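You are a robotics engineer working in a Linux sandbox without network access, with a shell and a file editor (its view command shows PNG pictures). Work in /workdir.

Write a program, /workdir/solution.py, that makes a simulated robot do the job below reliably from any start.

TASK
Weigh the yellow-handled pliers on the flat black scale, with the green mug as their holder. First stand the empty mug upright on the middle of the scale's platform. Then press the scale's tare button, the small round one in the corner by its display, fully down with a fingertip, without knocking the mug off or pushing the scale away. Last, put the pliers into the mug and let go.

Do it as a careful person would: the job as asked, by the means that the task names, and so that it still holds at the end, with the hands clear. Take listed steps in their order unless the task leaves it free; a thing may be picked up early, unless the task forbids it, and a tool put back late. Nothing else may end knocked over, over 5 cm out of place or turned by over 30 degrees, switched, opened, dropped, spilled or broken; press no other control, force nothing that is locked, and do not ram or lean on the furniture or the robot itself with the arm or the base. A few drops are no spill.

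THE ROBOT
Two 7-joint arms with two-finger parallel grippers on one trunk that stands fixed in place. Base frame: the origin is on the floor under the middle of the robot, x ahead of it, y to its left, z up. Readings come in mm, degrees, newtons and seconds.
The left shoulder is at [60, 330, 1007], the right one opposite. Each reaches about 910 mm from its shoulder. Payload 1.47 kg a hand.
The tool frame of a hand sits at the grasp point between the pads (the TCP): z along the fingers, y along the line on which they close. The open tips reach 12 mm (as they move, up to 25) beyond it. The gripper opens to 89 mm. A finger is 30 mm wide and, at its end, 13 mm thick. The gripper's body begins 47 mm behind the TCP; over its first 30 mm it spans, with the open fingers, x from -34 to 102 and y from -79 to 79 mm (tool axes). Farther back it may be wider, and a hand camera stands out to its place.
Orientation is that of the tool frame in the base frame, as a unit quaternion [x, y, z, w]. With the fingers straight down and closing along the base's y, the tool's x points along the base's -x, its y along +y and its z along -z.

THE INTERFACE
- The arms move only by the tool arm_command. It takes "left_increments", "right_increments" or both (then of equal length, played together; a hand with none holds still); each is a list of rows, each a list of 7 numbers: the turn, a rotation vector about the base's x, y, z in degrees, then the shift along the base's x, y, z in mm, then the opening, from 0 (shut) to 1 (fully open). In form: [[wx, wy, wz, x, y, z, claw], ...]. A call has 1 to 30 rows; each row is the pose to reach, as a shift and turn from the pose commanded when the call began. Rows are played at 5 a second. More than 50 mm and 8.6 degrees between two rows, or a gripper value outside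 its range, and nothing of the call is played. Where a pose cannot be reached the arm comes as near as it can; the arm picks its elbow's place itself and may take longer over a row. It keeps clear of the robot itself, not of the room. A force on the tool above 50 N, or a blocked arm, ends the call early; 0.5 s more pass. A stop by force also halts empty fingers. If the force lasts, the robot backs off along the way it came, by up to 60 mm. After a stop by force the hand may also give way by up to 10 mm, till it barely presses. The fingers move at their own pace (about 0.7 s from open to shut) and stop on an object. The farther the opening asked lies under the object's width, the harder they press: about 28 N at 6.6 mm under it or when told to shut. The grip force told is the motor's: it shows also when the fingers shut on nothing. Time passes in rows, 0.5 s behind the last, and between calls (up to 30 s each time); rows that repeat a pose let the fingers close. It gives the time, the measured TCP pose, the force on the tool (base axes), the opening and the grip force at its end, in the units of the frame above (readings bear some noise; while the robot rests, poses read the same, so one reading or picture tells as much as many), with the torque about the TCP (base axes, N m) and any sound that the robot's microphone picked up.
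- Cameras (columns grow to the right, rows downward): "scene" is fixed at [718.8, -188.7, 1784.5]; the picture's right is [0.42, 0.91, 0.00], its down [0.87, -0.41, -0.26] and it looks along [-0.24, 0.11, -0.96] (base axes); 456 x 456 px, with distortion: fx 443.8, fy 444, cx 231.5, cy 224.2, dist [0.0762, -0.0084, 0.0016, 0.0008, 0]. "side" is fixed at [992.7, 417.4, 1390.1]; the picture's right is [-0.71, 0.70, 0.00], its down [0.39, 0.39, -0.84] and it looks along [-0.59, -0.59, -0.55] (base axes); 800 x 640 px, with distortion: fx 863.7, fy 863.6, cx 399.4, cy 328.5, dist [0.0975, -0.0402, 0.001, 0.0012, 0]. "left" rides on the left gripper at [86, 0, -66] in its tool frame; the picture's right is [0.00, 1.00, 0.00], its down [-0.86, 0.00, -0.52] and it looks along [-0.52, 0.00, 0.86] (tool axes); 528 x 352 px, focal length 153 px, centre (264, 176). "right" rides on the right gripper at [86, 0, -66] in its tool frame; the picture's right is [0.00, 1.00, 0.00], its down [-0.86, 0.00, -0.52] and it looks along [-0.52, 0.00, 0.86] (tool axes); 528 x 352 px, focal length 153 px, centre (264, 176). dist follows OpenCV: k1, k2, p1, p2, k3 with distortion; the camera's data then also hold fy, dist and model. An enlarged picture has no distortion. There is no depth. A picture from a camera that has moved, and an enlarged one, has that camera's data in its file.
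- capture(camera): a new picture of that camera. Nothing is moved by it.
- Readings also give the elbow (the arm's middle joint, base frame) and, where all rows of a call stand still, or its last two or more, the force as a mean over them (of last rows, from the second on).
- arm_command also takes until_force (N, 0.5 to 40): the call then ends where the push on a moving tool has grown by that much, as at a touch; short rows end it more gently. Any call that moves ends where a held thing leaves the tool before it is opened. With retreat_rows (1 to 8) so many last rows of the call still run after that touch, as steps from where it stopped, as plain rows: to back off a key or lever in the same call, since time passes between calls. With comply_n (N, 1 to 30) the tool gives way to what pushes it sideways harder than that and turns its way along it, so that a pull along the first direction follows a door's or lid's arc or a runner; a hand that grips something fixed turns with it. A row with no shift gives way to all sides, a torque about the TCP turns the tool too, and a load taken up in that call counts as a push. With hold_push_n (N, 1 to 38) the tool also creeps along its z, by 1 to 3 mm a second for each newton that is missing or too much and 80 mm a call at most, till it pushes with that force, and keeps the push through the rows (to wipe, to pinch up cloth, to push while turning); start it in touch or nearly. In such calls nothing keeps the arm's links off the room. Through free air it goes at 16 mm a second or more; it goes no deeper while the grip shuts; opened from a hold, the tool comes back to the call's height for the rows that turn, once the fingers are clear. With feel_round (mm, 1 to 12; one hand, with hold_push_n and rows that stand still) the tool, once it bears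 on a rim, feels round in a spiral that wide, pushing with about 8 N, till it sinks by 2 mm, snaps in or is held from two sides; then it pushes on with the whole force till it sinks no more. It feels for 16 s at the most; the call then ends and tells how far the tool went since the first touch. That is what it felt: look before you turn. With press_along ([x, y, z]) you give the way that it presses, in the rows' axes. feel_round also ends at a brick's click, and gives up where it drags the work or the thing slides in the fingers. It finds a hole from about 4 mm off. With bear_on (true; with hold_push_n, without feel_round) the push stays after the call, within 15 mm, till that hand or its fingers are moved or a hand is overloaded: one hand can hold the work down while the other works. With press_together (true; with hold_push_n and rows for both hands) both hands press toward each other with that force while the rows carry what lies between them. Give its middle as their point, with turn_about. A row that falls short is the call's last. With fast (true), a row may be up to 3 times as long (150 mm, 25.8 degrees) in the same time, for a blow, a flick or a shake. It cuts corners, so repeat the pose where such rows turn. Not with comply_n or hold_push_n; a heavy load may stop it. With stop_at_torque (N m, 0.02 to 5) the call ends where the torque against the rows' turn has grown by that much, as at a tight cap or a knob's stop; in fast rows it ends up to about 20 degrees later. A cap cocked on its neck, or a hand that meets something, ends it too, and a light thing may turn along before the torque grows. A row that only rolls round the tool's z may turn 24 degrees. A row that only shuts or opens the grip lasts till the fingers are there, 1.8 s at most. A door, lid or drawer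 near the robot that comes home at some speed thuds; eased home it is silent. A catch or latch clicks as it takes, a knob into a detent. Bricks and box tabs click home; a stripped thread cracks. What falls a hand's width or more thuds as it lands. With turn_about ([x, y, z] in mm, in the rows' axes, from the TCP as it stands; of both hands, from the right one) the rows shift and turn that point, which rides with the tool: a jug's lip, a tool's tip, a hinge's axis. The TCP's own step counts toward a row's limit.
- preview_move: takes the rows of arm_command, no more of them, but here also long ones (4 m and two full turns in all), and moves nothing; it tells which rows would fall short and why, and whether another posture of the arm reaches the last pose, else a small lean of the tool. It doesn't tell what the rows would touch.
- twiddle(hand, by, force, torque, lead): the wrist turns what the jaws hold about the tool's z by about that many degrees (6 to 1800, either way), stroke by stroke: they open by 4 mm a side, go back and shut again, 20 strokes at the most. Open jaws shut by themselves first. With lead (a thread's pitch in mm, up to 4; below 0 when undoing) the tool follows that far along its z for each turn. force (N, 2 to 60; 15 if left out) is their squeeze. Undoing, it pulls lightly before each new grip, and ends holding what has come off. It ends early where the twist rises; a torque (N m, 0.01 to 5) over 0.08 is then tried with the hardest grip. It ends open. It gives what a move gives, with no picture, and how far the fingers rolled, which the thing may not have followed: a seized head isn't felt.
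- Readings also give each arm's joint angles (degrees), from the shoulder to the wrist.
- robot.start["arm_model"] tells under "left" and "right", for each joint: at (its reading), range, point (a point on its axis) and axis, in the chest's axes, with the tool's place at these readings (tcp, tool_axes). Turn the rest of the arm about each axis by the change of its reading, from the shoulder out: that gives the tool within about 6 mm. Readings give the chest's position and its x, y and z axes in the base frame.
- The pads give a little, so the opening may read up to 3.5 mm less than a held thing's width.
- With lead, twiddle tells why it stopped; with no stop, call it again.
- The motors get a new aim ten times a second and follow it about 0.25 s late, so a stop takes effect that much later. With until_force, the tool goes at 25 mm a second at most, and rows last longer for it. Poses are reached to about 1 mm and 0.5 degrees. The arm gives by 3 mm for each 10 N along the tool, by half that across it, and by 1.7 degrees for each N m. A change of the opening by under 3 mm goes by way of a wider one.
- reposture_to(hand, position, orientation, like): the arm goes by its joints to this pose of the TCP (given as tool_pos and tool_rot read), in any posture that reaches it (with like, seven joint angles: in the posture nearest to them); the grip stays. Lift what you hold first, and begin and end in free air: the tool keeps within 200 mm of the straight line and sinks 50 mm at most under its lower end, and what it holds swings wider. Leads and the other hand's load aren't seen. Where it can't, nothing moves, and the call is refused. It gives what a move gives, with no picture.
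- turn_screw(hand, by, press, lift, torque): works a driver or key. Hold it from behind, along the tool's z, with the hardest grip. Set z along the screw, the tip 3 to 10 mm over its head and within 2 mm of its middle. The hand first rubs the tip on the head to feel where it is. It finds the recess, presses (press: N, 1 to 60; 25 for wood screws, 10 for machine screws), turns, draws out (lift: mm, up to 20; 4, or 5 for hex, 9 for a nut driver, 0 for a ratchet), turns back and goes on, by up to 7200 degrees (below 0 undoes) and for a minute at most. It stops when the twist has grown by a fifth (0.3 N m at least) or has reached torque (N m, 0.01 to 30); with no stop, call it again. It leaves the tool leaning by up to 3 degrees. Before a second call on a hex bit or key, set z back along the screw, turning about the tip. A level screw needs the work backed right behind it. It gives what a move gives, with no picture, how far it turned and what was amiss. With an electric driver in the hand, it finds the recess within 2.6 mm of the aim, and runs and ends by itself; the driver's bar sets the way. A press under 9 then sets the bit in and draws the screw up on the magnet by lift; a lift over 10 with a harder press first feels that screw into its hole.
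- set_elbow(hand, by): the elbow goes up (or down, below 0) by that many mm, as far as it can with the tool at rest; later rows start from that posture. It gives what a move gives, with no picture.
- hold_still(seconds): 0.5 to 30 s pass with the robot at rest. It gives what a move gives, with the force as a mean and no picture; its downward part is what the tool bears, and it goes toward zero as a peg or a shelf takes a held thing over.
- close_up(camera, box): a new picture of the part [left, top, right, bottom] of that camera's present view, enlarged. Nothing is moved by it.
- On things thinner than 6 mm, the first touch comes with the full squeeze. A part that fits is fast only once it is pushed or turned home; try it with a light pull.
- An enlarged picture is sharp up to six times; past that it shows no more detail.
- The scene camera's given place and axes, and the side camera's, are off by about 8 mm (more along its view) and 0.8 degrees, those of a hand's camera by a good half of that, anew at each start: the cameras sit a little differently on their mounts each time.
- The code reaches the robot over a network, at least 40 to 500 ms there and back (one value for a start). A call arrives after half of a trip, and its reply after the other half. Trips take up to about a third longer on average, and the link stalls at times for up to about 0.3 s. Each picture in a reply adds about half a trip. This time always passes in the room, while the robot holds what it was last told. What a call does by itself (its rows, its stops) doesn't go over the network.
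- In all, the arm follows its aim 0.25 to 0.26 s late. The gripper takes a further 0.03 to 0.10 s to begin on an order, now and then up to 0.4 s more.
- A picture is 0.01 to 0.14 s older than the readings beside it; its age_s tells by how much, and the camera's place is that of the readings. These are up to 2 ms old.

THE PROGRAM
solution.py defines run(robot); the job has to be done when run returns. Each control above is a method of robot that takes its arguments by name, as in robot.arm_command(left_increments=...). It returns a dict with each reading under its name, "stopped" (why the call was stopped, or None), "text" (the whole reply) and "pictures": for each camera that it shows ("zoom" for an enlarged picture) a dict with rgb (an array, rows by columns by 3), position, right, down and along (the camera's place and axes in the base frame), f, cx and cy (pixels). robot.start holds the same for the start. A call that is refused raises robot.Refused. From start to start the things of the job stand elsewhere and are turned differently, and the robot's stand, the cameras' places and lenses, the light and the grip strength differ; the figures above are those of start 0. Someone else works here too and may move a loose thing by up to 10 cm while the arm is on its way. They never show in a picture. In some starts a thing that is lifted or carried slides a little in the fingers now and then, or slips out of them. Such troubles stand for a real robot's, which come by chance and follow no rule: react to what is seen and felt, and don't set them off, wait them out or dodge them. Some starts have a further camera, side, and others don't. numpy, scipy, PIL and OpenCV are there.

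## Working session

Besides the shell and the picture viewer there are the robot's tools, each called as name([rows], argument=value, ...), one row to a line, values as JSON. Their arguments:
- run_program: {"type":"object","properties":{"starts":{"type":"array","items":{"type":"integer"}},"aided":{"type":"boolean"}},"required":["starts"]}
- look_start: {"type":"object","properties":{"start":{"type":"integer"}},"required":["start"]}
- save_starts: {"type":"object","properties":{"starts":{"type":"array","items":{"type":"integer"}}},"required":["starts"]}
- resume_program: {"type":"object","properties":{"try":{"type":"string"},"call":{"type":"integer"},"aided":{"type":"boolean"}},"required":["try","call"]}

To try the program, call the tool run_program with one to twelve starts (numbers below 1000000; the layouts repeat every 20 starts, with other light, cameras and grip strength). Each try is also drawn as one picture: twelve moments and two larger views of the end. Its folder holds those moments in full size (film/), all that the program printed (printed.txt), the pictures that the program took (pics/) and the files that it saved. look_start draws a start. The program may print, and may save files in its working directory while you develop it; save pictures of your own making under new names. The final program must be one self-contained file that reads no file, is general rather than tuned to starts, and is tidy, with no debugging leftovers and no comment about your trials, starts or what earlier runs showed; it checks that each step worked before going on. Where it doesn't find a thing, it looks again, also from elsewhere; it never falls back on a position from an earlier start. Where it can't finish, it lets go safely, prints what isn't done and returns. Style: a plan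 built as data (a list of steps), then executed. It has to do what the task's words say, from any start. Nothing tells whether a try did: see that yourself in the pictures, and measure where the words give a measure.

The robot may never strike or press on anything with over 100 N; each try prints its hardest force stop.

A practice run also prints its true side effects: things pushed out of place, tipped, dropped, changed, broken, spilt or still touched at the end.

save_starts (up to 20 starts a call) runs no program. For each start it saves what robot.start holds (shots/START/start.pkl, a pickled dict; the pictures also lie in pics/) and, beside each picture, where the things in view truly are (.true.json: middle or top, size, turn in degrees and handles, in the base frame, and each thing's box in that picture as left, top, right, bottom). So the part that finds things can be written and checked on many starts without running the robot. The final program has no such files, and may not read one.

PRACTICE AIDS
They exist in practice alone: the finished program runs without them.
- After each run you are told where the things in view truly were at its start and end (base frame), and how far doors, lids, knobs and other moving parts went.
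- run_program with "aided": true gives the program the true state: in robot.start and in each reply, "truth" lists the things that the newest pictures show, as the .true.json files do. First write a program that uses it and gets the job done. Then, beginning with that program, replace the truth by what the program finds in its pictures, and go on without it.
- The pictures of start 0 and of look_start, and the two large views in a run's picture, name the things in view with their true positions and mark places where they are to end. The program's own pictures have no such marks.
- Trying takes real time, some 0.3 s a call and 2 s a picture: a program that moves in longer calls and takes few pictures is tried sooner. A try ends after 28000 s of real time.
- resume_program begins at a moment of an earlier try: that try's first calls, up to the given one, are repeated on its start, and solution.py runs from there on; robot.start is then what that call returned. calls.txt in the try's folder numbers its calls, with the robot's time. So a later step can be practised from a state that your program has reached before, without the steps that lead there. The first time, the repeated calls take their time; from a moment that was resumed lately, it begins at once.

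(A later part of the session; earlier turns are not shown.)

run_program(starts=[0,2,3,4,7,9,13,14], aided=true)

```text
start 0: the program ran to its end; ended at 186 s after 124 calls; force stops 0; side effects: none; picture: runs/008_start0/film.png
truly, at the start (base frame, mm): mug middle [767.0, 13.0, 847.0], turned -127.0 degrees; kitchen scale pan top [580.0, 68.0, 818.0], turned 0.0 degrees; kitchen scale tare button middle [635.0, -36.0, 819.0], slid to -0.0 (shut 0.0, open 2.0); pliers middle [553.0, -356.0, 808.0], turned 172.0 degrees; duct tape roll middle [532.0, -174.0, 825.0], turned -52.0 degrees; kitchen scale middle [580.0, 50.0, 809.0], turned 0.0 degrees; pliers handle middle [546.0, -331.0, 809.0], turned to 0.0 degrees (shut 0.0, open 28.0)
truly, at the end (base frame, mm): mug middle [569.0, 54.0, 865.0], turned -125.0 degrees; kitchen scale pan top [580.0, 68.0, 818.0], turned 0.0 degrees; kitchen scale tare button middle [635.0, -36.0, 819.0], slid to -0.0 (shut 0.0, open 2.0); pliers middle [581.0, 81.0, 899.0], turned 39.0 degrees; roller wheel middle [558.0, -439.0, 816.0], turned to -0.2 degrees (shut 0.0, open 360.0); seam roller middle [519.0, -501.0, 812.0], turned -122.0 degrees; duct tape roll middle [532.0, -174.0, 825.0], turned -52.0 degrees; pliers handle middle [599.0, 65.0, 909.0], turned to -0.0 degrees (shut 0.0, open 28.0); tape release button middle [596.0, -582.0, 817.0], slid to -0.0 (shut 0.0, open 3.0); tape measure middle [573.0, -609.0, 817.0], turned -21.0 degrees; tape strip middle [699.0, -460.0, 800.0], turned -86.0 degrees; measuring tape middle [610.0, -651.0, 817.0], slid to 44.0 (shut 0.0, open 50.0); kitchen scale middle [580.0, 50.0, 809.0], turned 0.0 degrees; pencil middle [325.0, -655.0, 804.0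], turned -98.0 degrees; tape strip middle [705.0, -168.0, 800.0], turned -87.0 degrees
truly, parts that move: kitchen scale tare button slides from 0 (shut) to 2 (open) mm: -0 at the start, -0 to 2 on the way, -0 at the end; pliers handle turns from 0 (shut) to 28 (open) degrees: 0 at the start, 0 to 0 on the way, -0 at the end; roller wheel turns from 0 (shut) to 360 (open) degrees: -0.2 at the start, -0.2 to -0.2 on the way, -0.2 at the end; tape release button slides from 0 (shut) to 3 (open) mm: -0 at the start, -0 to -0 on the way, -0 at the end; measuring tape slides from 0 (shut) to 50 (open) mm: 44 at the start, 44 to 50 on the way, 44 at the end
push 10.56 [635.1 -35.  842.7 -62.   -0.1] zero
['load', None, None] 2.1329999999999996 8.477999999999998
Done.
t=182 pics=63 real=426 {'close_up': 98, 'reposture_to': 66, 'arm_command': 194, 'hold_still': 21}

start 2: the program ran to its end; ended at 209 s after 113 calls; force stops 0; side effects: none; picture: runs/008_start2/film.png
truly, at the start (base frame, mm): mug middle [853.0, 26.0, 847.0], turned 88.0 degrees; kitchen scale pan top [580.0, 118.0, 818.0], turned 0.0 degrees; kitchen scale tare button middle [635.0, 14.0, 819.0], slid to -0.0 (shut 0.0, open 2.0); pliers middle [594.0, -247.0, 808.0], turned 8.0 degrees; duct tape roll middle [532.0, -124.0, 825.0], turned -52.0 degrees; kitchen scale middle [580.0, 100.0, 809.0], turned 0.0 degrees
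truly, at the end (base frame, mm): mug middle [585.0, 135.0, 865.0], turned 76.0 degrees; kitchen scale pan top [580.0, 118.0, 818.0], turned 0.0 degrees; kitchen scale tare button middle [635.0, 14.0, 819.0], slid to -0.0 (shut 0.0, open 2.0); pliers middle [581.0, 129.0, 899.0], turned 43.0 degrees; roller wheel middle [558.0, -389.0, 816.0], turned to -0.2 degrees (shut 0.0, open 360.0); seam roller middle [519.0, -451.0, 812.0], turned -122.0 degrees; pliers handle middle [600.0, 115.0, 909.0], turned to 0.5 degrees (shut 0.0, open 28.0); duct tape roll middle [532.0, -124.0, 825.0], turned -52.0 degrees; tape release button middle [596.0, -532.0, 817.0], slid to -0.0 (shut 0.0, open 3.0); tape measure middle [573.0, -559.0, 817.0], turned -21.0 degrees; tape strip middle [699.0, -410.0, 800.0], turned -86.0 degrees; measuring tape middle [610.0, -601.0, 817.0], slid to 44.0 (shut 0.0, open 50.0); kitchen scale middle [580.0, 100.0, 809.0], turned 0.0 degrees; pencil middle [325.0, -605.0, 804.0], turned -98.0 degrees; measuring tape middle [657.0, -619.0, 817.0], slid to 50.0 (shut 0.0, open 50.0); tape strip middle [705.0, -118.0, 800.0], turned -87.0 degrees
truly, parts that move: kitchen scale tare button slides from 0 (shut) to 2 (open) mm: -0 at the start, -0 to 2 on the way, -0 at the end; pliers handle turns from 0 (shut) to 28 (open) degrees: 0 at the start, 0 to 0.5 on the way, 0.5 at the end; roller wheel turns from 0 (shut) to 360 (open) degrees: -0.2 at the start, -0.2 to -0.2 on the way, -0.2 at the end; tape release button slides from 0 (shut) to 3 (open) mm: -0 at the start, -0 to -0 on the way, -0 at the end; measuring tape slides from 0 (shut) to 50 (open) mm: 44 at the start, 44 to 50 on the way, 50 at the end
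push 9.6 [633.9  14.  842.5 -62.7  -0. ] zero
['load', None, None] 1.2419999999999998 8.639999999999999
Done.
t=202 pics=59 real=453 {'close_up': 115, 'reposture_to': 66, 'arm_command': 210, 'hold_still': 19}

start 3: the program ran to its end; ended at 239 s after 161 calls; force stops 0; side effects: none; picture: runs/008_start3/film.png
truly, at the start (base frame, mm): mug middle [752.0, 16.0, 847.0], turned 1.0 degrees; kitchen scale pan top [580.0, 118.0, 818.0], turned 0.0 degrees; kitchen scale tare button middle [635.0, 14.0, 819.0], slid to -0.0 (shut 0.0, open 2.0); pliers middle [557.0, -267.0, 808.0], turned 146.0 degrees; duct tape roll middle [532.0, -124.0, 825.0], turned -52.0 degrees; pliers handle middle [562.0, -242.0, 809.0], turned to 0.0 degrees (shut 0.0, open 28.0); kitchen scale middle [580.0, 100.0, 809.0], turned 0.0 degrees
truly, at the end (base frame, mm): mug middle [596.0, 118.0, 865.0], turned 3.0 degrees; kitchen scale pan top [579.0, 118.0, 818.0], turned -1.0 degrees; kitchen scale tare button middle [633.0, 13.0, 819.0], slid to -0.0 (shut 0.0, open 2.0); pliers middle [578.0, 129.0, 900.0], turned 43.0 degrees; roller wheel middle [558.0, -389.0, 816.0], turned to -0.2 degrees (shut 0.0, open 360.0); seam roller middle [519.0, -451.0, 812.0], turned -122.0 degrees; pliers handle middle [598.0, 114.0, 909.0], turned to 0.6 degrees (shut 0.0, open 28.0); tape release button middle [596.0, -532.0, 817.0], slid to -0.0 (shut 0.0, open 3.0); tape measure middle [573.0, -559.0, 817.0], turned -21.0 degrees; tape strip middle [699.0, -410.0, 800.0], turned -86.0 degrees; duct tape roll middle [532.0, -124.0, 825.0], turned -52.0 degrees; measuring tape middle [610.0, -601.0, 817.0], slid to 44.0 (shut 0.0, open 50.0); kitchen scale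 middle [579.0, 100.0, 809.0], turned -1.0 degrees; pencil middle [325.0, -605.0, 804.0], turned -98.0 degrees; measuring tape middle [657.0, -619.0, 817.0], slid to 50.0 (shut 0.0, open 50.0); eraser middle [375.0, -680.0, 806.0], turned -65.0 degrees
truly, parts that move: kitchen scale tare button slides from 0 (shut) to 2 (open) mm: -0 at the start, -0 to 2 on the way, -0 at the end; pliers handle turns from 0 (shut) to 28 (open) degrees: 0 at the start, 0 to 0.6 on the way, 0.6 at the end; roller wheel turns from 0 (shut) to 360 (open) degrees: -0.2 at the start, -0.2 to -0.2 on the way, -0.2 at the end; tape release button slides from 0 (shut) to 3 (open) mm: -0 at the start, -0 to -0 on the way, -0 at the end; measuring tape slides from 0 (shut) to 50 (open) mm: 44 at the start, 44 to 50 on the way, 50 at the end
stand the mug on the middle of the platform: the left arm stopped: stopped in row 4 (left hand): the force on the tool changed by as much as was asked; the commanded pose now lies on the row's line, as far along as the tool got
stand the mug on the middle of the platform: can't see the mug at the expected place
push 10.74 [632.   13.1 842.5 -62.3   0.1] zero
['load', None, None] 2.7269999999999994 9.963
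Done.
t=234 pics=86 real=503 {'close_up': 127, 'reposture_to': 81, 'arm_command': 211, 'hold_still': 19}

start 4: the program ran to its end; ended at 202 s after 113 calls; force stops 0; side effects: none; picture: runs/008_start4/film.png
truly, at the start (base frame, mm): mug middle [773.0, 78.0, 847.0], turned -41.0 degrees; kitchen scale pan top [580.0, 168.0, 818.0], turned 0.0 degrees; kitchen scale tare button middle [635.0, 64.0, 819.0], slid to -0.0 (shut 0.0, open 2.0); pliers middle [580.0, -223.0, 808.0], turned -121.0 degrees; kitchen scale middle [580.0, 150.0, 809.0], turned 0.0 degrees; duct tape roll middle [532.0, -74.0, 825.0], turned -52.0 degrees; pliers handle middle [554.0, -220.0, 809.0], turned to 0.0 degrees (shut 0.0, open 28.0); roller wheel middle [558.0, -339.0, 816.0], turned to -0.2 degrees (shut 0.0, open 360.0)
truly, at the end (base frame, mm): mug middle [599.0, 163.0, 865.0], turned -12.0 degrees; kitchen scale pan top [580.0, 168.0, 818.0], turned 0.0 degrees; kitchen scale tare button middle [635.0, 64.0, 819.0], slid to -0.0 (shut 0.0, open 2.0); pliers middle [580.0, 180.0, 900.0], turned 43.0 degrees; pliers handle middle [601.0, 162.0, 909.0], turned to 2.8 degrees (shut 0.0, open 28.0); seam roller middle [519.0, -401.0, 812.0], turned -122.0 degrees; roller wheel middle [558.0, -339.0, 816.0], turned to -0.2 degrees (shut 0.0, open 360.0); tape release button middle [596.0, -482.0, 817.0], slid to -0.0 (shut 0.0, open 3.0); tape measure middle [573.0, -509.0, 817.0], turned -21.0 degrees; kitchen scale middle [580.0, 150.0, 809.0], turned 0.0 degrees; tape strip middle [699.0, -360.0, 800.0], turned -86.0 degrees; pencil middle [325.0, -555.0, 804.0], turned -98.0 degrees; measuring tape middle [657.0, -569.0, 817.0],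 slid to 50.0 (shut 0.0, open 50.0); duct tape roll middle [532.0, -74.0, 825.0], turned -52.0 degrees; measuring tape middle [704.0, -587.0, 817.0], slid to 50.0 (shut 0.0, open 50.0)
truly, parts that move: kitchen scale tare button slides from 0 (shut) to 2 (open) mm: -0 at the start, -0 to 2 on the way, -0 at the end; pliers handle turns from 0 (shut) to 28 (open) degrees: 0 at the start, 0 to 2.8 on the way, 2.8 at the end; roller wheel turns from 0 (shut) to 360 (open) degrees: -0.2 at the start, -0.2 to -0.2 on the way, -0.2 at the end; tape release button slides from 0 (shut) to 3 (open) mm: -0 at the start, -0 to -0 on the way, -0 at the end; measuring tape slides from 0 (shut) to 50 (open) mm: 50 at the start, 44 to 50 on the way, 50 at the end
push 9.79 [634.1  64.4 842.6 -62.9   0.1] zero
['load', None, None] 2.5919999999999996 6.506999999999999
Done.
t=195 pics=59 real=444 {'close_up': 116, 'reposture_to': 63, 'arm_command': 199, 'hold_still': 20}

start 7: the program ran to its end; ended at 176 s after 113 calls; force stops 0; side effects: none; picture: runs/008_start7/film.png
truly, at the start (base frame, mm): mug middle [886.0, 52.0, 847.0], turned -32.0 degrees; kitchen scale pan top [580.0, 168.0, 818.0], turned 0.0 degrees; kitchen scale tare button middle [635.0, 64.0, 819.0], slid to -0.0 (shut 0.0, open 2.0); pliers middle [582.0, -275.0, 808.0], turned 5.0 degrees; kitchen scale middle [580.0, 150.0, 809.0], turned 0.0 degrees; duct tape roll middle [532.0, -74.0, 825.0], turned -52.0 degrees
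truly, at the end (base frame, mm): mug middle [597.0, 163.0, 865.0], turned -8.0 degrees; kitchen scale pan top [580.0, 168.0, 818.0], turned 0.0 degrees; kitchen scale tare button middle [635.0, 64.0, 819.0], slid to -0.0 (shut 0.0, open 2.0); pliers middle [580.0, 178.0, 900.0], turned 39.0 degrees; roller wheel middle [559.0, -338.0, 816.0], turned to -0.2 degrees (shut 0.0, open 360.0); seam roller middle [520.0, -401.0, 812.0], turned -122.0 degrees; pliers handle middle [599.0, 162.0, 908.0], turned to 0.4 degrees (shut 0.0, open 28.0); tape release button middle [596.0, -481.0, 817.0], slid to -0.0 (shut 0.0, open 3.0); tape measure middle [573.0, -508.0, 817.0], turned -21.0 degrees; measuring tape middle [611.0, -551.0, 817.0], slid to 44.0 (shut 0.0, open 50.0); tape strip middle [699.0, -360.0, 800.0], turned -85.0 degrees; kitchen scale middle [580.0, 150.0, 809.0], turned 0.0 degrees; pencil middle [325.0, -555.0, 804.0], turned -98.0 degrees; duct tape roll middle [532.0, -74.0, 825.0], turned -52.0 degrees; measuring tape middle [657.0, -569.0, 817.0], slid to 50.0 (shut 0.0, open 50.0); eraser middle [375.0, -630.0, 806.0], turned -65.0 degrees
truly, parts that move: kitchen scale tare button slides from 0 (shut) to 2 (open) mm: -0 at the start, -0 to 2 on the way, -0 at the end; pliers handle turns from 0 (shut) to 28 (open) degrees: 0 at the start, 0 to 0.4 on the way, 0.4 at the end; roller wheel turns from 0 (shut) to 360 (open) degrees: -0.2 at the start, -0.2 to -0.2 on the way, -0.2 at the end; tape release button slides from 0 (shut) to 3 (open) mm: -0 at the start, -0 to -0 on the way, -0 at the end; measuring tape slides from 0 (shut) to 50 (open) mm: 44 at the start, 44 to 50 on the way, 50 at the end
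push 9.97 [636.5  63.7 842.5 -61.4  -0.3] zero
['load', None, 'load'] 2.3759999999999994 9.45
Done.
t=172 pics=59 real=381 {'close_up': 92, 'reposture_to': 57, 'arm_command': 174, 'hold_still': 16}

start 9: the program ran to its end; ended at 214 s after 113 calls; force stops 0; side effects: none; picture: runs/008_start9/film.png
truly, at the start (base frame, mm): mug middle [847.0, 86.0, 847.0], turned -159.0 degrees; kitchen scale pan top [580.0, 168.0, 818.0], turned 0.0 degrees; kitchen scale tare button middle [635.0, 64.0, 819.0], slid to -0.0 (shut 0.0, open 2.0); pliers middle [570.0, -260.0, 808.0], turned 0.0 degrees; duct tape roll middle [532.0, -74.0, 825.0], turned -52.0 degrees; pliers handle middle [581.0, -284.0, 809.0], turned to 0.0 degrees (shut 0.0, open 28.0); roller wheel middle [559.0, -338.0, 816.0], turned to -0.2 degrees (shut 0.0, open 360.0); kitchen scale middle [580.0, 150.0, 809.0], turned 0.0 degrees
truly, at the end (base frame, mm): mug middle [562.0, 162.0, 865.0], turned -164.0 degrees; kitchen scale pan top [580.0, 168.0, 818.0], turned 0.0 degrees; kitchen scale tare button middle [635.0, 64.0, 819.0], slid to -0.0 (shut 0.0, open 2.0); pliers middle [579.0, 179.0, 899.0], turned 45.0 degrees; roller wheel middle [559.0, -338.0, 816.0], turned to -0.2 degrees (shut 0.0, open 360.0); seam roller middle [520.0, -401.0, 812.0], turned -122.0 degrees; pliers handle middle [599.0, 166.0, 908.0], turned to 0.3 degrees (shut 0.0, open 28.0); tape release button middle [596.0, -481.0, 817.0], slid to -0.0 (shut 0.0, open 3.0); tape measure middle [573.0, -508.0, 817.0], turned -21.0 degrees; measuring tape middle [611.0, -551.0, 817.0], slid to 44.0 (shut 0.0, open 50.0); tape strip middle [699.0, -360.0, 800.0], turned -85.0 degrees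; kitchen scale middle [580.0, 150.0, 809.0], turned 0.0 degrees; pencil middle [325.0, -555.0, 804.0], turned -98.0 degrees; duct tape roll middle [532.0, -74.0, 825.0], turned -52.0 degrees; measuring tape middle [657.0, -569.0, 817.0], slid to 50.0 (shut 0.0, open 50.0); eraser middle [375.0, -630.0, 806.0], turned -65.0 degrees
truly, parts that move: kitchen scale tare button slides from 0 (shut) to 2 (open) mm: -0 at the start, -0 to 2 on the way, -0 at the end; pliers handle turns from 0 (shut) to 28 (open) degrees: 0 at the start, 0 to 0.3 on the way, 0.3 at the end; roller wheel turns from 0 (shut) to 360 (open) degrees: -0.2 at the start, -0.2 to -0.2 on the way, -0.2 at the end; tape release button slides from 0 (shut) to 3 (open) mm: -0 at the start, -0 to -0 on the way, -0 at the end; measuring tape slides from 0 (shut) to 50 (open) mm: 44 at the start, 44 to 50 on the way, 50 at the end
push 9.82 [635.6  63.9 842.8 -62.4   0. ] zero
['load', None, None] 2.5919999999999996 8.720999999999998
Done.
t=207 pics=59 real=421 {'close_up': 118, 'reposture_to': 63, 'arm_command': 187, 'hold_still': 17}

start 13: the program ran to its end; ended at 238 s after 140 calls; force stops 0; side effects: none; picture: runs/008_start13/film.png
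truly, at the start (base frame, mm): mug middle [620.0, 600.0, 847.0], turned -76.0 degrees; kitchen scale pan top [362.0, 458.0, 818.0], turned 45.0 degrees; kitchen scale tare button middle [474.0, 424.0, 819.0], slid to -0.0 (shut 0.0, open 2.0); pliers middle [596.0, 158.0, 808.0], turned -151.0 degrees; kitchen scale middle [375.0, 446.0, 809.0], turned 45.0 degrees; duct tape roll middle [499.0, 254.0, 825.0], turned -7.0 degrees; pliers handle middle [576.0, 174.0, 809.0], turned to 0.0 degrees (shut 0.0, open 28.0)
truly, at the end (base frame, mm): mug middle [352.0, 442.0, 865.0], turned -123.0 degrees; kitchen scale pan top [362.0, 458.0, 818.0], turned 45.0 degrees; kitchen scale tare button middle [474.0, 424.0, 819.0], slid to -0.0 (shut 0.0, open 2.0); pliers middle [347.0, 462.0, 904.0], turned 160.0 degrees; pliers handle middle [385.0, 449.0, 914.0], turned to 16.9 degrees (shut 0.0, open 28.0); kitchen scale middle [375.0, 446.0, 809.0], turned 45.0 degrees; oil dish middle [516.0, -367.0, 820.0], turned -45.0 degrees; paint brush middle [665.0, -297.0, 808.0], turned 139.0 degrees; pencil middle [693.0, -233.0, 804.0], turned -53.0 degrees; beeswax block middle [647.0, -399.0, 811.0], turned -33.0 degrees; seam roller middle [722.0, 14.0, 812.0], turned -77.0 degrees
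truly, parts that move: kitchen scale tare button slides from 0 (shut) to 2 (open) mm: -0 at the start, -0 to 2 on the way, -0 at the end; pliers handle turns from 0 (shut) to 28 (open) degrees: 0 at the start, 0 to 16.9 on the way, 16.9 at the end; roller wheel turns from 0 (shut) to 360 (open) degrees: -0.2 at the start, -0.2 to -0.2 on the way, -0.2 at the end; tape release button slides from 0 (shut) to 3 (open) mm: -0 at the start, -0 to -0 on the way, -0 at the end; measuring tape slides from 0 (shut) to 50 (open) mm: 50 at the start, 50 to 50 on the way, 50 at the end
stand the mug on the middle of the platform: can't see the mug at the expected place
push 9.19 [474.  423.6 842.6 -17.1  -0.1] zero
['load', 'load', 'load'] 4.265999999999999 8.748
Done.
t=231 pics=78 real=457 {'close_up': 130, 'reposture_to': 62, 'arm_command': 195, 'hold_still': 20}

start 14: the program ran to its end; ended at 360 s after 200 calls; force stops 0; side effects: none; picture: runs/008_start14/film.png
truly, at the start (base frame, mm): mug middle [868.0, -53.0, 847.0], turned -177.0 degrees; kitchen scale pan top [580.0, 68.0, 818.0], turned 0.0 degrees; kitchen scale tare button middle [635.0, -36.0, 819.0], slid to -0.0 (shut 0.0, open 2.0); pliers middle [581.0, -313.0, 808.0], turned -165.0 degrees; duct tape roll middle [532.0, -174.0, 825.0], turned -52.0 degrees; pliers handle middle [565.0, -293.0, 809.0], turned to 0.0 degrees (shut 0.0, open 28.0); kitchen scale middle [580.0, 50.0, 809.0], turned 0.0 degrees; roller wheel middle [558.0, -439.0, 816.0], turned to -0.2 degrees (shut 0.0, open 360.0)
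truly, at the end (base frame, mm): mug middle [562.0, 65.0, 865.0], turned -172.0 degrees; kitchen scale pan top [580.0, 68.0, 818.0], turned 0.0 degrees; kitchen scale tare button middle [635.0, -36.0, 819.0], slid to -0.0 (shut 0.0, open 2.0); pliers middle [579.0, 81.0, 900.0], turned 40.0 degrees; roller wheel middle [558.0, -439.0, 816.0], turned to -0.2 degrees (shut 0.0, open 360.0); seam roller middle [519.0, -501.0, 812.0], turned -122.0 degrees; pliers handle middle [599.0, 59.0, 909.0], turned to 5.0 degrees (shut 0.0, open 28.0); tape release button middle [596.0, -582.0, 817.0], slid to -0.0 (shut 0.0, open 3.0); tape measure middle [573.0, -609.0, 817.0], turned -21.0 degrees; duct tape roll middle [532.0, -174.0, 825.0], turned -52.0 degrees; tape strip middle [699.0, -460.0, 800.0], turned -86.0 degrees; kitchen scale middle [580.0, 50.0, 809.0], turned 0.0 degrees; pencil middle [325.0, -655.0, 804.0], turned -98.0 degrees; measuring tape middle [657.0, -669.0, 817.0], slid to 50.0 (shut 0.0, open 50.0)
truly, parts that move: kitchen scale tare button slides from 0 (shut) to 2 (open) mm: -0 at the start, -0 to 2 on the way, -0 at the end; pliers handle turns from 0 (shut) to 28 (open) degrees: 0 at the start, 0 to 5 on the way, 5 at the end; roller wheel turns from 0 (shut) to 360 (open) degrees: -0.2 at the start, -0.2 to -0.2 on the way, -0.2 at the end; tape release button slides from 0 (shut) to 3 (open) mm: -0 at the start, -0 to -0 on the way, -0 at the end; measuring tape slides from 0 (shut) to 50 (open) mm: 50 at the start, 44 to 50 on the way, 50 at the end
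stand the mug on the middle of the platform: the right arm stopped: stopped in row 12 (right hand): the force on the tool changed by as much as was asked; the commanded pose now lies on the row's line, as far along as the tool got
push 10.05 [633.  -36.4 842.6 -62.3   0.1] zero
put the pliers into the mug: the right arm stopped: stopped in row 7 (right hand): the held thing left the tool; the commanded pose is now the measured one
['zero', None, 'zero'] 0.0 0.0
put the pliers into the mug: the right arm stopped: stopped in row 9 (right hand): the held thing left the tool; the commanded pose is now the measured one
['zero', None, 'zero'] 0.0 0.0
['load', None, None] 2.268 8.937
Done.
t=355 pics=104 real=700 {'close_up': 163, 'reposture_to': 101, 'arm_command': 340, 'hold_still': 24}
```

```bash
cd /workdir; cat > dev/tr.sh <<'E'
#!/bin/sh
# run, before, after
grep -v still runs/$1/trace.txt | sed -E 's/ q \[[^]]*\]//; s/ E \[[^]]*\]//; s/stopped in row [0-9]+ \([a-z ]+\)://; s/the force on the tool changed by as much.*/TOUCH/; s/ +/ /g; s/; the commanded.*//' | grep -B${2:-4} -A${3:-3} -E "${4:-PRINT (stand|put|press|clear|survey)}" | cut -c1-190
E
chmod +x dev/tr.sh; dev/tr.sh 008_start3 5 9; echo; dev/tr.sh 008_start13 3 8; echo; dev/tr.sh 008_start14 4 12
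```

```text
 44.0 l pick_mug/approach/go [733.7 14.8 871.2 -25.2 20. ] F [-0.1, 0.5, -0.5] gap 88.7 0.0 
SEE 24 ['l'] mug [733.4 15.4 895.5] yaw 0 tilt 0 gape 0 s 0.46 ERR [ 0.1 -0.2 0.5] a -1 ttilt 0
 45.5 l pick_mug/lift/grip [734. 15.3 871.3 -25.2 20. ] F [0.4, 0.5, 1.1] gap 77.1 26.6 
 47.2 l pick_mug/lift/go [732.8 14.7 903.2 -25.2 20. ] F [0.8, 0.2, -3.4] gap 77.6 27.0 
 51.9 l place_mug/go [692.3 45.1 910.5 -24.2 21. ] F [0.0, 0.3, -1.9] gap 77.6 26.8 TOUCH
PRINT stand the mug on the middle of the platform: the left arm stopped: TOUCH
 54.8 l clear_hand [731.5 15.9 902. -25.1 20.2] F [0.2, -1.5, -2.7] gap 77.6 27.1 
 56.2 l clear_hand [731.5 15.4 896.1 -25.1 20.1] F [-0.4, 0.7, -1.7] gap 77.6 27.0 TOUCH
 57.4 l clear_hand/let_go/grip [731.6 15.6 896.8 -25.1 20.2] F [0.2, 0.5, 0.2] gap 88.6 0.1 
 59.2 l clear_hand [711.2 24.7 962.2 -25.1 20.1] F [0.2, 0.3, -0.3] gap 88.6 0.0 
 60.5 l clear_hand [ 711. 25. 1036.2 -25.1 20.2] F [-0.1, 0.0, -0.2] gap 88.6 0.1 
 63.1 l clear_hand/swing [ 479.3 344. 1115.1 -70.6 52.3] F [-0.1, -0.2, 0.8] gap 88.6 0.1 
SEE 25 ['s', 'l', 'r'] scale [577.2 100.5 818.5] yaw -1 tilt 0 gape 0 s 0.89 ERR [-1.5 0.5 0.5] a 0 ttilt 0
SEE 25 ['s', 'l', 'r'] NONE mug
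SEE 31 ['s', 'l', 'r'] mug [737. 12.1 895.5] yaw 1 tilt 0 gape 0 s 0.48 ERR [-1.3 0.4 0.5] a -0 ttilt 0
 76.1 l pick_mug/approach/swing [ 703. 28.3 1035.4 -25.2 19.9] F [0.2, -0.1, -0.8] gap 88.6 0.0 
 77.5 l pick_mug/approach/go [703.6 29.3 974.5 -25.1 20. ] F [0.1, 0.3, -0.7] gap 88.6 0.1 
SEE 34 ['l'] mug [737. 11.7 895.5] yaw 1 tilt 0 gape 0 s 0.68 ERR [-1.3 0. 0.5] a 0 ttilt 0
 80.2 l pick_mug/approach/go [714.7 21.9 937.1 -25.1 20.1] F [-1.3, 0.3, 0.8] gap 88.6 0.1 
SEE 35 ['l'] NONE mug
PRINT stand the mug on the middle of the platform: can't see the mug at the expected place
 82.3 l clear_hand [ 693.3 31.6 1003.2 -25.1 20.1] F [0.5, -0.6, 0.4] gap 88.6 0.0 
 83.5 l clear_hand [ 694.4 32.5 1035.6 -25.1 20. ] F [-0.1, -0.2, -0.4] gap 88.6 0.0 
 86.0 l clear_hand/swing [ 479.8 344.2 1115.4 -71. 52.1] F [-0.1, 0.7, -0.1] gap 88.6 0.2 
SEE 36 ['s', 'l', 'r'] scale [577.3 100.5 818.5] yaw -1 tilt 0 gape 0 s 0.89 ERR [-1.3 0.5 0.5] a 0 ttilt 0
SEE 36 ['s', 'l', 'r'] NONE mug
SEE 39 ['s', 'l', 'r'] NONE mug
SEE 45 ['s', 'l', 'r'] mug [830.7 -2.8 895.5] yaw 1 tilt 0 gape 0 s 0.43 ERR [-0.6 0.5 0.5] a 0 ttilt 0
 102.1 r pick_mug/approach/swing [ 759.5 -33.3 1035.3 23.1 44.7] F [-0.6, 0.6, -0.2] gap 88.7 0.1 
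 103.5 r pick_mug/approach/go [759.8 -33.8 956.6 23.2 44.9] F [-0.5, 0.6, 0.9] gap 88.7 0.0 

SEE 21 ['l'] mug [615.2 617.7 894.5] yaw -77 tilt 0 gape 0 s 0.42 ERR [-0.2 -0.5 -0.5] a -1 ttilt 0
 46.8 l pick_mug/approach/go [615.9 617.9 940.7 27.2 0.1] F [0.4, 0.4, 0.1] gap 88.8 0.0 
SEE 22 ['l'] NONE mug
PRINT stand the mug on the middle of the platform: can't see the mug at the expected place
 49.3 l clear_hand [ 616.2 618.9 1010.4 27.2 0.1] F [0.6, 0.2, 0.3] gap 88.8 0.0 
 50.5 l clear_hand [ 616. 617.3 1035.7 27.2 0.2] F [-0.2, 0.3, 0.2] gap 88.8 0.1 
 53.3 l clear_hand/swing [ 360.1 624. 1114.5 -42.1 52.2] F [0.0, 0.1, 0.0] gap 88.8 0.2 
SEE 23 ['s', 'l', 'r'] scale [373.8 445.6 817.5] yaw 45 tilt 0 gape 0 s 0.85 ERR [-0.9 0.3 -0.5] a -0 ttilt 0
SEE 23 ['s', 'l', 'r'] NONE mug
SEE 26 ['s', 'l', 'r'] NONE mug
SEE 32 ['s', 'l', 'r'] mug [681.3 666.7 894.5] yaw -74 tilt 0 gape 0 s 0.47 ERR [-0.3 -1.2 -0.5] a -1 ttilt 0
 68.3 l pick_mug/approach/swing [ 658.1 639.6 1034.9 73.5 10.3] F [-1.0, 0.1, -0.5] gap 88.8 0.0 

SEE 24 ['r'] mug [884.9 -51.7 893.9] yaw -177 tilt 0 gape 0 s 0.61 ERR [-1.8 0.3 -1.1] a 0 ttilt 0
 50.0 r pick_mug/lift/grip [881.2 -53.5 886.6 33.7 45.1] F [0.8, -1.6, 1.0] gap 78.6 28.2 
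 52.7 r pick_mug/lift/go [881.4 -55.8 918.2 33.7 45. ] F [0.3, -0.5, -3.0] gap 78.1 28.2 
 64.2 r place_mug/go [683.4 21.1 923.5 35.8 45.7] F [0.5, -0.6, -2.3] gap 78.1 27.7 TOUCH
PRINT stand the mug on the middle of the platform: the right arm stopped: TOUCH
 73.7 r clear_hand [882.6 -53.6 918.2 33.4 45. ] F [0.0, 0.4, -3.6] gap 78.1 28.6 
 75.4 r clear_hand [882.8 -54.3 911.3 33.3 45.4] F [0.1, -0.7, -1.0] gap 78.1 27.8 TOUCH
 77.5 r clear_hand/let_go/grip [883. -53.6 910.5 33.3 44.9] F [-0.3, 0.5, -0.3] gap 88.5 0.0 
 79.5 r clear_hand [841. -80.8 959.8 33.3 44.9] F [0.7, 0.5, 0.5] gap 88.5 0.0 
 81.0 r clear_hand [ 839.8 -81. 1033.2 33.4 45. ] F [-0.1, -0.7, 0.5] gap 88.5 0.0 
 83.5 r clear_hand/swing [ 471.4 -410.5 1113.9 66.6 52. ] F [-0.3, 0.4, -0.3] gap 88.5 0.1 
SEE 25 ['s', 'l', 'r'] scale [578.5 49.2 816.9] yaw -0 tilt 0 gape 0 s 0.82 ERR [-1.5 -0.8 -1.1] a -0 ttilt 0
SEE 25 ['s', 'l', 'r'] NONE mug
SEE 31 ['s', 'l', 'r'] mug [899.8 -45.8 893.9] yaw -174 tilt 0 gape 0 s 0.49 ERR [-1.8 -2. -1.1] a -1 ttilt 0
 95.7 r pick_mug/approach/swing [ 818.3 -80.9 1033.9 23.6 49.8] F [-0.2, 0.2, 0.3] gap 88.5 0.1 
 97.2 r pick_mug/approach/go [818.3 -81.7 955.2 23.6 49.9] F [0.3, -0.5, -0.3] gap 88.5 0.1 
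SEE 34 ['r'] mug [899.4 -44.4 893.9] yaw -174 tilt 0 gape 0 s 0.36 ERR [-2.1 -0.7 -1.1] a -1 ttilt 0
--
SEE 61 ['r'] pliers [ 625.9 -291.6 807.4] yaw -165 tilt 0 gape 1 s 0.66 ERR [-2.2 -0.6 -1.1] a 0 ttilt 0
 215.3 r pick_pliers/lift/grip [ 545.7 -313.7 823. -164.5 -0.2] F [-0.1, -0.7, -0.8] gap 58.2 28.1 
 218.2 r pick_pliers/lift/go [ 546.5 -315.1 896.9 -164.5 -0.1] F [-0.2, -0.4, -1.8] gap 58.2 28.1 
 222.0 r carry_pliers/go [ 571.9 -283.8 896.5 -132.8 -0.1] F [0.0, -0.1, -0.2] gap 30.2 0.0 the held thing left the tool
PRINT put the pliers into the mug: the right arm stopped: the held thing left the tool
 223.5 r clear_hand/let_go/grip [ 571.9 -284.3 896.5 -132.9 -0.1] F [-0.5, -0.2, 0.5] gap 88.8 0.1 
 225.4 r clear_hand [ 571.5 -284.8 966.2 -132.9 -0.1] F [0.3, 0.1, 1.0] gap 88.8 0.0 
 227.0 r clear_hand [ 570.1 -285.6 1032.3 -132.9 -0.1] F [-0.5, 0.3, -0.6] gap 88.8 0.2 
 232.4 r clear_hand/swing [ 471.9 -410.8 1114.3 -293.3 51.9] F [-0.5, 0.7, 0.1] gap 88.8 0.1 
SEE 62 ['s', 'l', 'r'] scale [578.8 49.2 816.9] yaw -0 tilt 0 gape 0 s 0.74 ERR [-1.2 -0.8 -1.1] a -0 ttilt 0
SEE 62 ['s', 'l', 'r'] mug [578.8 67.4 911.9] yaw -172 tilt 0 gape 0 s 0.63 ERR [-1.7 -0.2 -1.1] a 0 ttilt 0
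PRINT ['zero', None, 'zero'] 0.0 0.0
SEE 71 ['s', 'l', 'r'] pliers [ 631.3 -289.5 807.4] yaw -156 tilt 0 gape 1 s 0.74 ERR [-0.8 -0.7 -1.1] a -0 ttilt 0
 248.2 r pick_pliers/grip [ 472. -410.9 1114.3 66.7 51.9] F [-0.2, 0.4, 0.5] gap 78.6 0.0 
 253.9 r pick_pliers/approach/swing [ 554.1 -323.8 1033.8 203.8 -0. ] F [-0.2, 0.2, 0.3] gap 78.6 0.0 
 255.7 r pick_pliers/approach/go [ 552.1 -325. 932.8 -156.2 -0. ] F [0.6, 0.3, -0.2] gap 78.6 0.1 
SEE 74 ['r'] pliers [ 631.7 -289.9 807.4] yaw -156 tilt 0 gape 1 s 0.83 ERR [-0.4 -1. -1.1] a -0 ttilt 0
--
 266.2 r pick_pliers/approach/go [ 553.4 -324.1 821.6 -156.2 -0. ] F [0.3, -0.2, -0.4] gap 78.6 0.0 
SEE 77 ['r'] pliers [ 630.1 -290.6 807.4] yaw -156 tilt 0 gape 1 s 0.69 ERR [-1.9 -1.7 -1.1] a 0 ttilt 0
 268.3 r pick_pliers/lift/grip [ 553.5 -324.2 821.9 -156.2 0. ] F [0.0, -0.5, 1.0] gap 57.9 28.1 
 270.7 r pick_pliers/lift/go [ 554.8 -324. 877.9 -156.2 -0.1] F [-0.2, 0.1, 0.8] gap 30.4 0.1 the held thing left the tool
PRINT put the pliers into the mug: the right arm stopped: the held thing left the tool
 272.2 r clear_hand/let_go/grip [ 554. -324.3 877. -156.2 -0. ] F [0.6, 0.7, 0.5] gap 88.9 0.1 
 274.2 r clear_hand [ 554. -323.8 947.9 -156.2 -0. ] F [-0.6, 0.6, 0.0] gap 88.9 0.1 
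 275.7 r clear_hand [ 554.9 -323.4 1033. -156.2 -0. ] F [0.5, -0.4, 0.5] gap 88.9 0.0 
 281.4 r clear_hand/swing [ 471.9 -411.1 1114. -293.2 52.2] F [-0.8, -0.5, -0.3] gap 88.9 0.0 
SEE 78 ['s', 'l', 'r'] scale [578.8 49.2 816.9] yaw -0 tilt 0 gape 0 s 0.74 ERR [-1.2 -0.8 -1.1] a -0 ttilt 0
SEE 78 ['s', 'l', 'r'] mug [578.7 67.3 911.9] yaw -172 tilt 0 gape 0 s 0.64 ERR [-1.8 -0.3 -1.1] a 0 ttilt 0
PRINT ['zero', None, 'zero'] 0.0 0.0
SEE 87 ['s', 'l', 'r'] pliers [ 629.2 -292. 807.4] yaw -159 tilt 0 gape 1 s 0.73 ERR [-0.3 -0.8 -1.1] a -0 ttilt 0
 294.2 r pick_pliers/grip [ 472. -410.9 1114.1 66.8 52.2] F [-0.5, -0.1, 0.4] gap 78.6 0.1 
 299.9 r pick_pliers/approach/swing [ 549.3 -321.7 1033.8 200.8 -0.1] F [1.0, -0.1, -0.2] gap 78.6 0.1 
 301.6 r pick_pliers/approach/go [ 550.9 -321.5 931.5 -159.2 -0. ] F [0.1, 0.2, -0.1] gap 78.6 0.1 
SEE 90 ['r'] pliers [ 629.9 -292.3 807.4] yaw -159 tilt 0 gape 1 s 0.83 ERR [ 0.3 -1.2 -1.1] a -0 ttilt 0
```

```bash
cd /workdir && ls && wc -l src/*.py && cat build.sh && cat src/a_head.py src/b_view.py
```

```text
__pycache__
build.sh
dev
pics
runs
shots
solution.py
src
start0
   56 src/a_head.py
  123 src/b_view.py
  288 src/c_shapes.py
  167 src/d_robot.py
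  114 src/e_plan.py
  321 src/f_job.py
 1069 total
#!/bin/sh
cd /workdir; cat src/[a-z]_*.py > solution.py
[ "$1" = dev ] && cat dev/hook.py >> solution.py
python3 -m py_compile solution.py && wc -l solution.py
"""Weigh the pliers: mug onto the scale, press tare, pliers into the mug.

Lengths are in mm, angles in degrees and forces in N, in the robot's base frame.
"""
import itertools
from dataclasses import dataclass, replace
from functools import cached_property

import cv2
import numpy as np
from scipy.optimize import least_squares
from scipy.spatial.transform import Rotation


class Trouble(Exception):
    """An attempt at a step went wrong; the step may be tried again."""


# ---------------------------------------------------------------- geometry

UP = np.array([0.0, 0.0, 1.0])


def sin(angle):
    return np.sin(np.radians(angle))


def cos(angle):
    return np.cos(np.radians(angle))


def heading(angle):
    """The level unit vector (or vectors) at this bearing."""
    return np.stack([cos(angle), sin(angle), np.zeros(np.shape(angle))], -1)


def bearing(vector):
    return np.degrees(np.arctan2(vector[1], vector[0]))


def wrap(angle, about=0.0):
    """The same direction, within half a turn of `about`."""
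    return (angle - about + 180) % 360 - 180 + about


def level_distance(a, b):
    return np.hypot(a[0] - b[0], a[1] - b[1])


def unit(vectors):
    return vectors / (np.linalg.norm(vectors, axis=-1, keepdims=True) + 1e-9)


def turn(rotation_vector):
    return Rotation.from_rotvec(rotation_vector, degrees=True).as_matrix()


# ---------------------------------------------------------------- pictures

LIGHT, GREEN, ORANGE = range(3)


class View:
    """A picture and its camera, corrected by the mount's error (shift and turn in its own axes)."""

    def __init__(self, camera, picture, error):
        self.camera = camera
        self.rgb = picture["rgb"]
        self.given_eye = np.array(picture["position"], float)
        self.given_axes = Rotation.from_matrix(
            np.column_stack([picture[axis] for axis in ("right", "down", "along")])).as_matrix()
        self.focal = np.array([picture["f"], picture.get("fy", picture["f"])])
        self.middle = np.array([picture["cx"], picture["cy"]]) - 0.5
        self.distortion = picture.get("dist", np.zeros(5))
        self.size = np.array(self.rgb.shape[1::-1])
        self.correct(error)

    def correct(self, error):
        self.eye = self.given_eye + self.given_axes @ error[:3]
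        self.axes = self.given_axes @ turn(error[3:])

    @cached_property
    def channels(self):
        """LIGHT, GREEN and ORANGE as logarithms: their steps don't depend on exposure or colour cast."""
        r, g, b = cv2.split(np.log(cv2.GaussianBlur(self.rgb.astype(np.float32), (0, 0), 0.6) + 15))
        return cv2.merge([(r + g + b) / 3, g - 0.75 * r - 0.25 * b, r - b])

    @cached_property
    def usual(self):
        """The channels of the picture's brighter half: the bench, as a rule."""
        pixels = self.channels[::4, ::4].reshape(-1, 3)
        return np.median(pixels[pixels[:, LIGHT] >= np.median(pixels[:, LIGHT])], axis=0)

    def project(self, points):
        local = (points - self.eye) @ self.axes
        x, y = (np.clip(local[..., i] / np.maximum(local[..., 2], 1e-3), -9, 9) for i in (0, 1))
        k1, k2, p1, p2, k3 = self.distortion
        r2 = np.minimum(x * x + y * y, 1)
        gain = 1 + r2 * (k1 + r2 * (k2 + r2 * k3))
        bent = [x * gain + 2 * p1 * x * y + p2 * (r2 + 2 * x * x),
                y * gain + 2 * p2 * x * y + p1 * (r2 + 2 * y * y)]
        return np.stack(bent, -1) * self.focal + self.middle

    def contains(self, pixels):
        return ((pixels >= 0) & (pixels <= self.size - 1)).all(-1)

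    def sample(self, points):
        """The channels at a two-dimensional array of points, and which of them are in the picture."""
        pixels = self.project(points).astype(np.float32)
        values = cv2.remap(self.channels, pixels, None, cv2.INTER_LINEAR, borderMode=cv2.BORDER_REPLICATE)
        return values, self.contains(pixels)


def level_grid(centre, reach, step):
    """Points on the level plane through `centre`; columns run along x, rows along y."""
    x, y = np.meshgrid(*[np.arange(-reach, reach + step / 2, step)] * 2)
    return centre + np.stack([x, y, np.zeros_like(x)], -1)


def texture_features(view, centre, reach):
    """SIFT features of the view rectified to a level plane: rays (camera axes), angles, descriptors."""
    step = reach / 250
    grid = level_grid(centre, reach, step)
    values, inside = view.sample(grid)
    light = values[..., LIGHT]
    detail = np.clip(128 + 600 * (light - cv2.GaussianBlur(light, (0, 0), 9)), 0, 255).astype(np.uint8)
    mask = cv2.erode(inside.astype(np.uint8), np.ones((13, 13)))
    keys, descriptors = cv2.SIFT_create(2500, contrastThreshold=0.02).detectAndCompute(detail, mask)
    points = grid[0, 0] + step * np.array([(*key.pt, 0) for key in keys]).reshape(-1, 3)
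    return (points - view.eye) @ view.axes, np.array([key.angle for key in keys]), descriptors


def match_texture(views, centre, reach):
    """For each pair of views, the rays that show the same spots: (view, rays, view, rays)."""
    features = [(view, *texture_features(view, centre, reach)) for view in views]
    features = [entry for entry in features if len(entry[1]) > 10]
    pairs = []
    for (a, rays_a, angle_a, code_a), (b, rays_b, angle_b, code_b) in itertools.combinations(features, 2):
        same = [(best.queryIdx, best.trainIdx) for best, second in cv2.BFMatcher().knnMatch(code_a, code_b, 2)
                if best.distance < 0.8 * second.distance
                and abs(wrap(angle_a[best.queryIdx] - angle_b[best.trainIdx])) < 20]
        if len(same) >= 10:
            i, j = np.array(same[::1 + len(same) // 120]).T
            pairs.append((a, rays_a[i], b, rays_b[j]))
    return pairs


def mismatch(pairs, height):
    """How far apart matched rays meet the level plane at this height."""
    def spots(view, rays):
        ways = rays @ view.axes.T
        return view.eye[:2] + ways[:, :2] * (height - view.eye[2]) / ways[:, 2:]

    return np.vstack([spots(a, rays_a) - spots(b, rays_b) for a, rays_a, b, rays_b in pairs])


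def commonest_height(pairs, heights):
    """The height at which most of the matched texture lies."""
    return max(heights, key=lambda height: np.exp(-(mismatch(pairs, height) ** 2).sum(1) / 20 ** 2).sum())


def adjust_cameras(pairs, height):
    """The mounts' errors and the bench's height that make the views agree, and the misfit that is left."""
    spread = {"left": [5] * 3 + [0.5] * 3, "right": [5] * 3 + [0.5] * 3, "scene": [8] * 3 + [0.8] * 3}
    views = {view for pair in pairs for view in pair[::2]}

    def errors(guess):
        return dict(zip(spread, guess[1:].reshape(-1, 6) * list(spread.values())))

    def residuals(guess):
        for view in views:
            view.correct(errors(guess)[view.camera])
        return np.r_[mismatch(pairs, guess[0]).ravel(), guess[1:]]

    guess = np.r_[height, np.zeros(6 * len(spread))]
    for tolerance in (8, 2.5, 0.7):
        guess = least_squares(residuals, guess, loss="cauchy", f_scale=tolerance, max_nfev=25).x
    return errors(guess), guess[0], np.median(np.abs(residuals(guess)))
```

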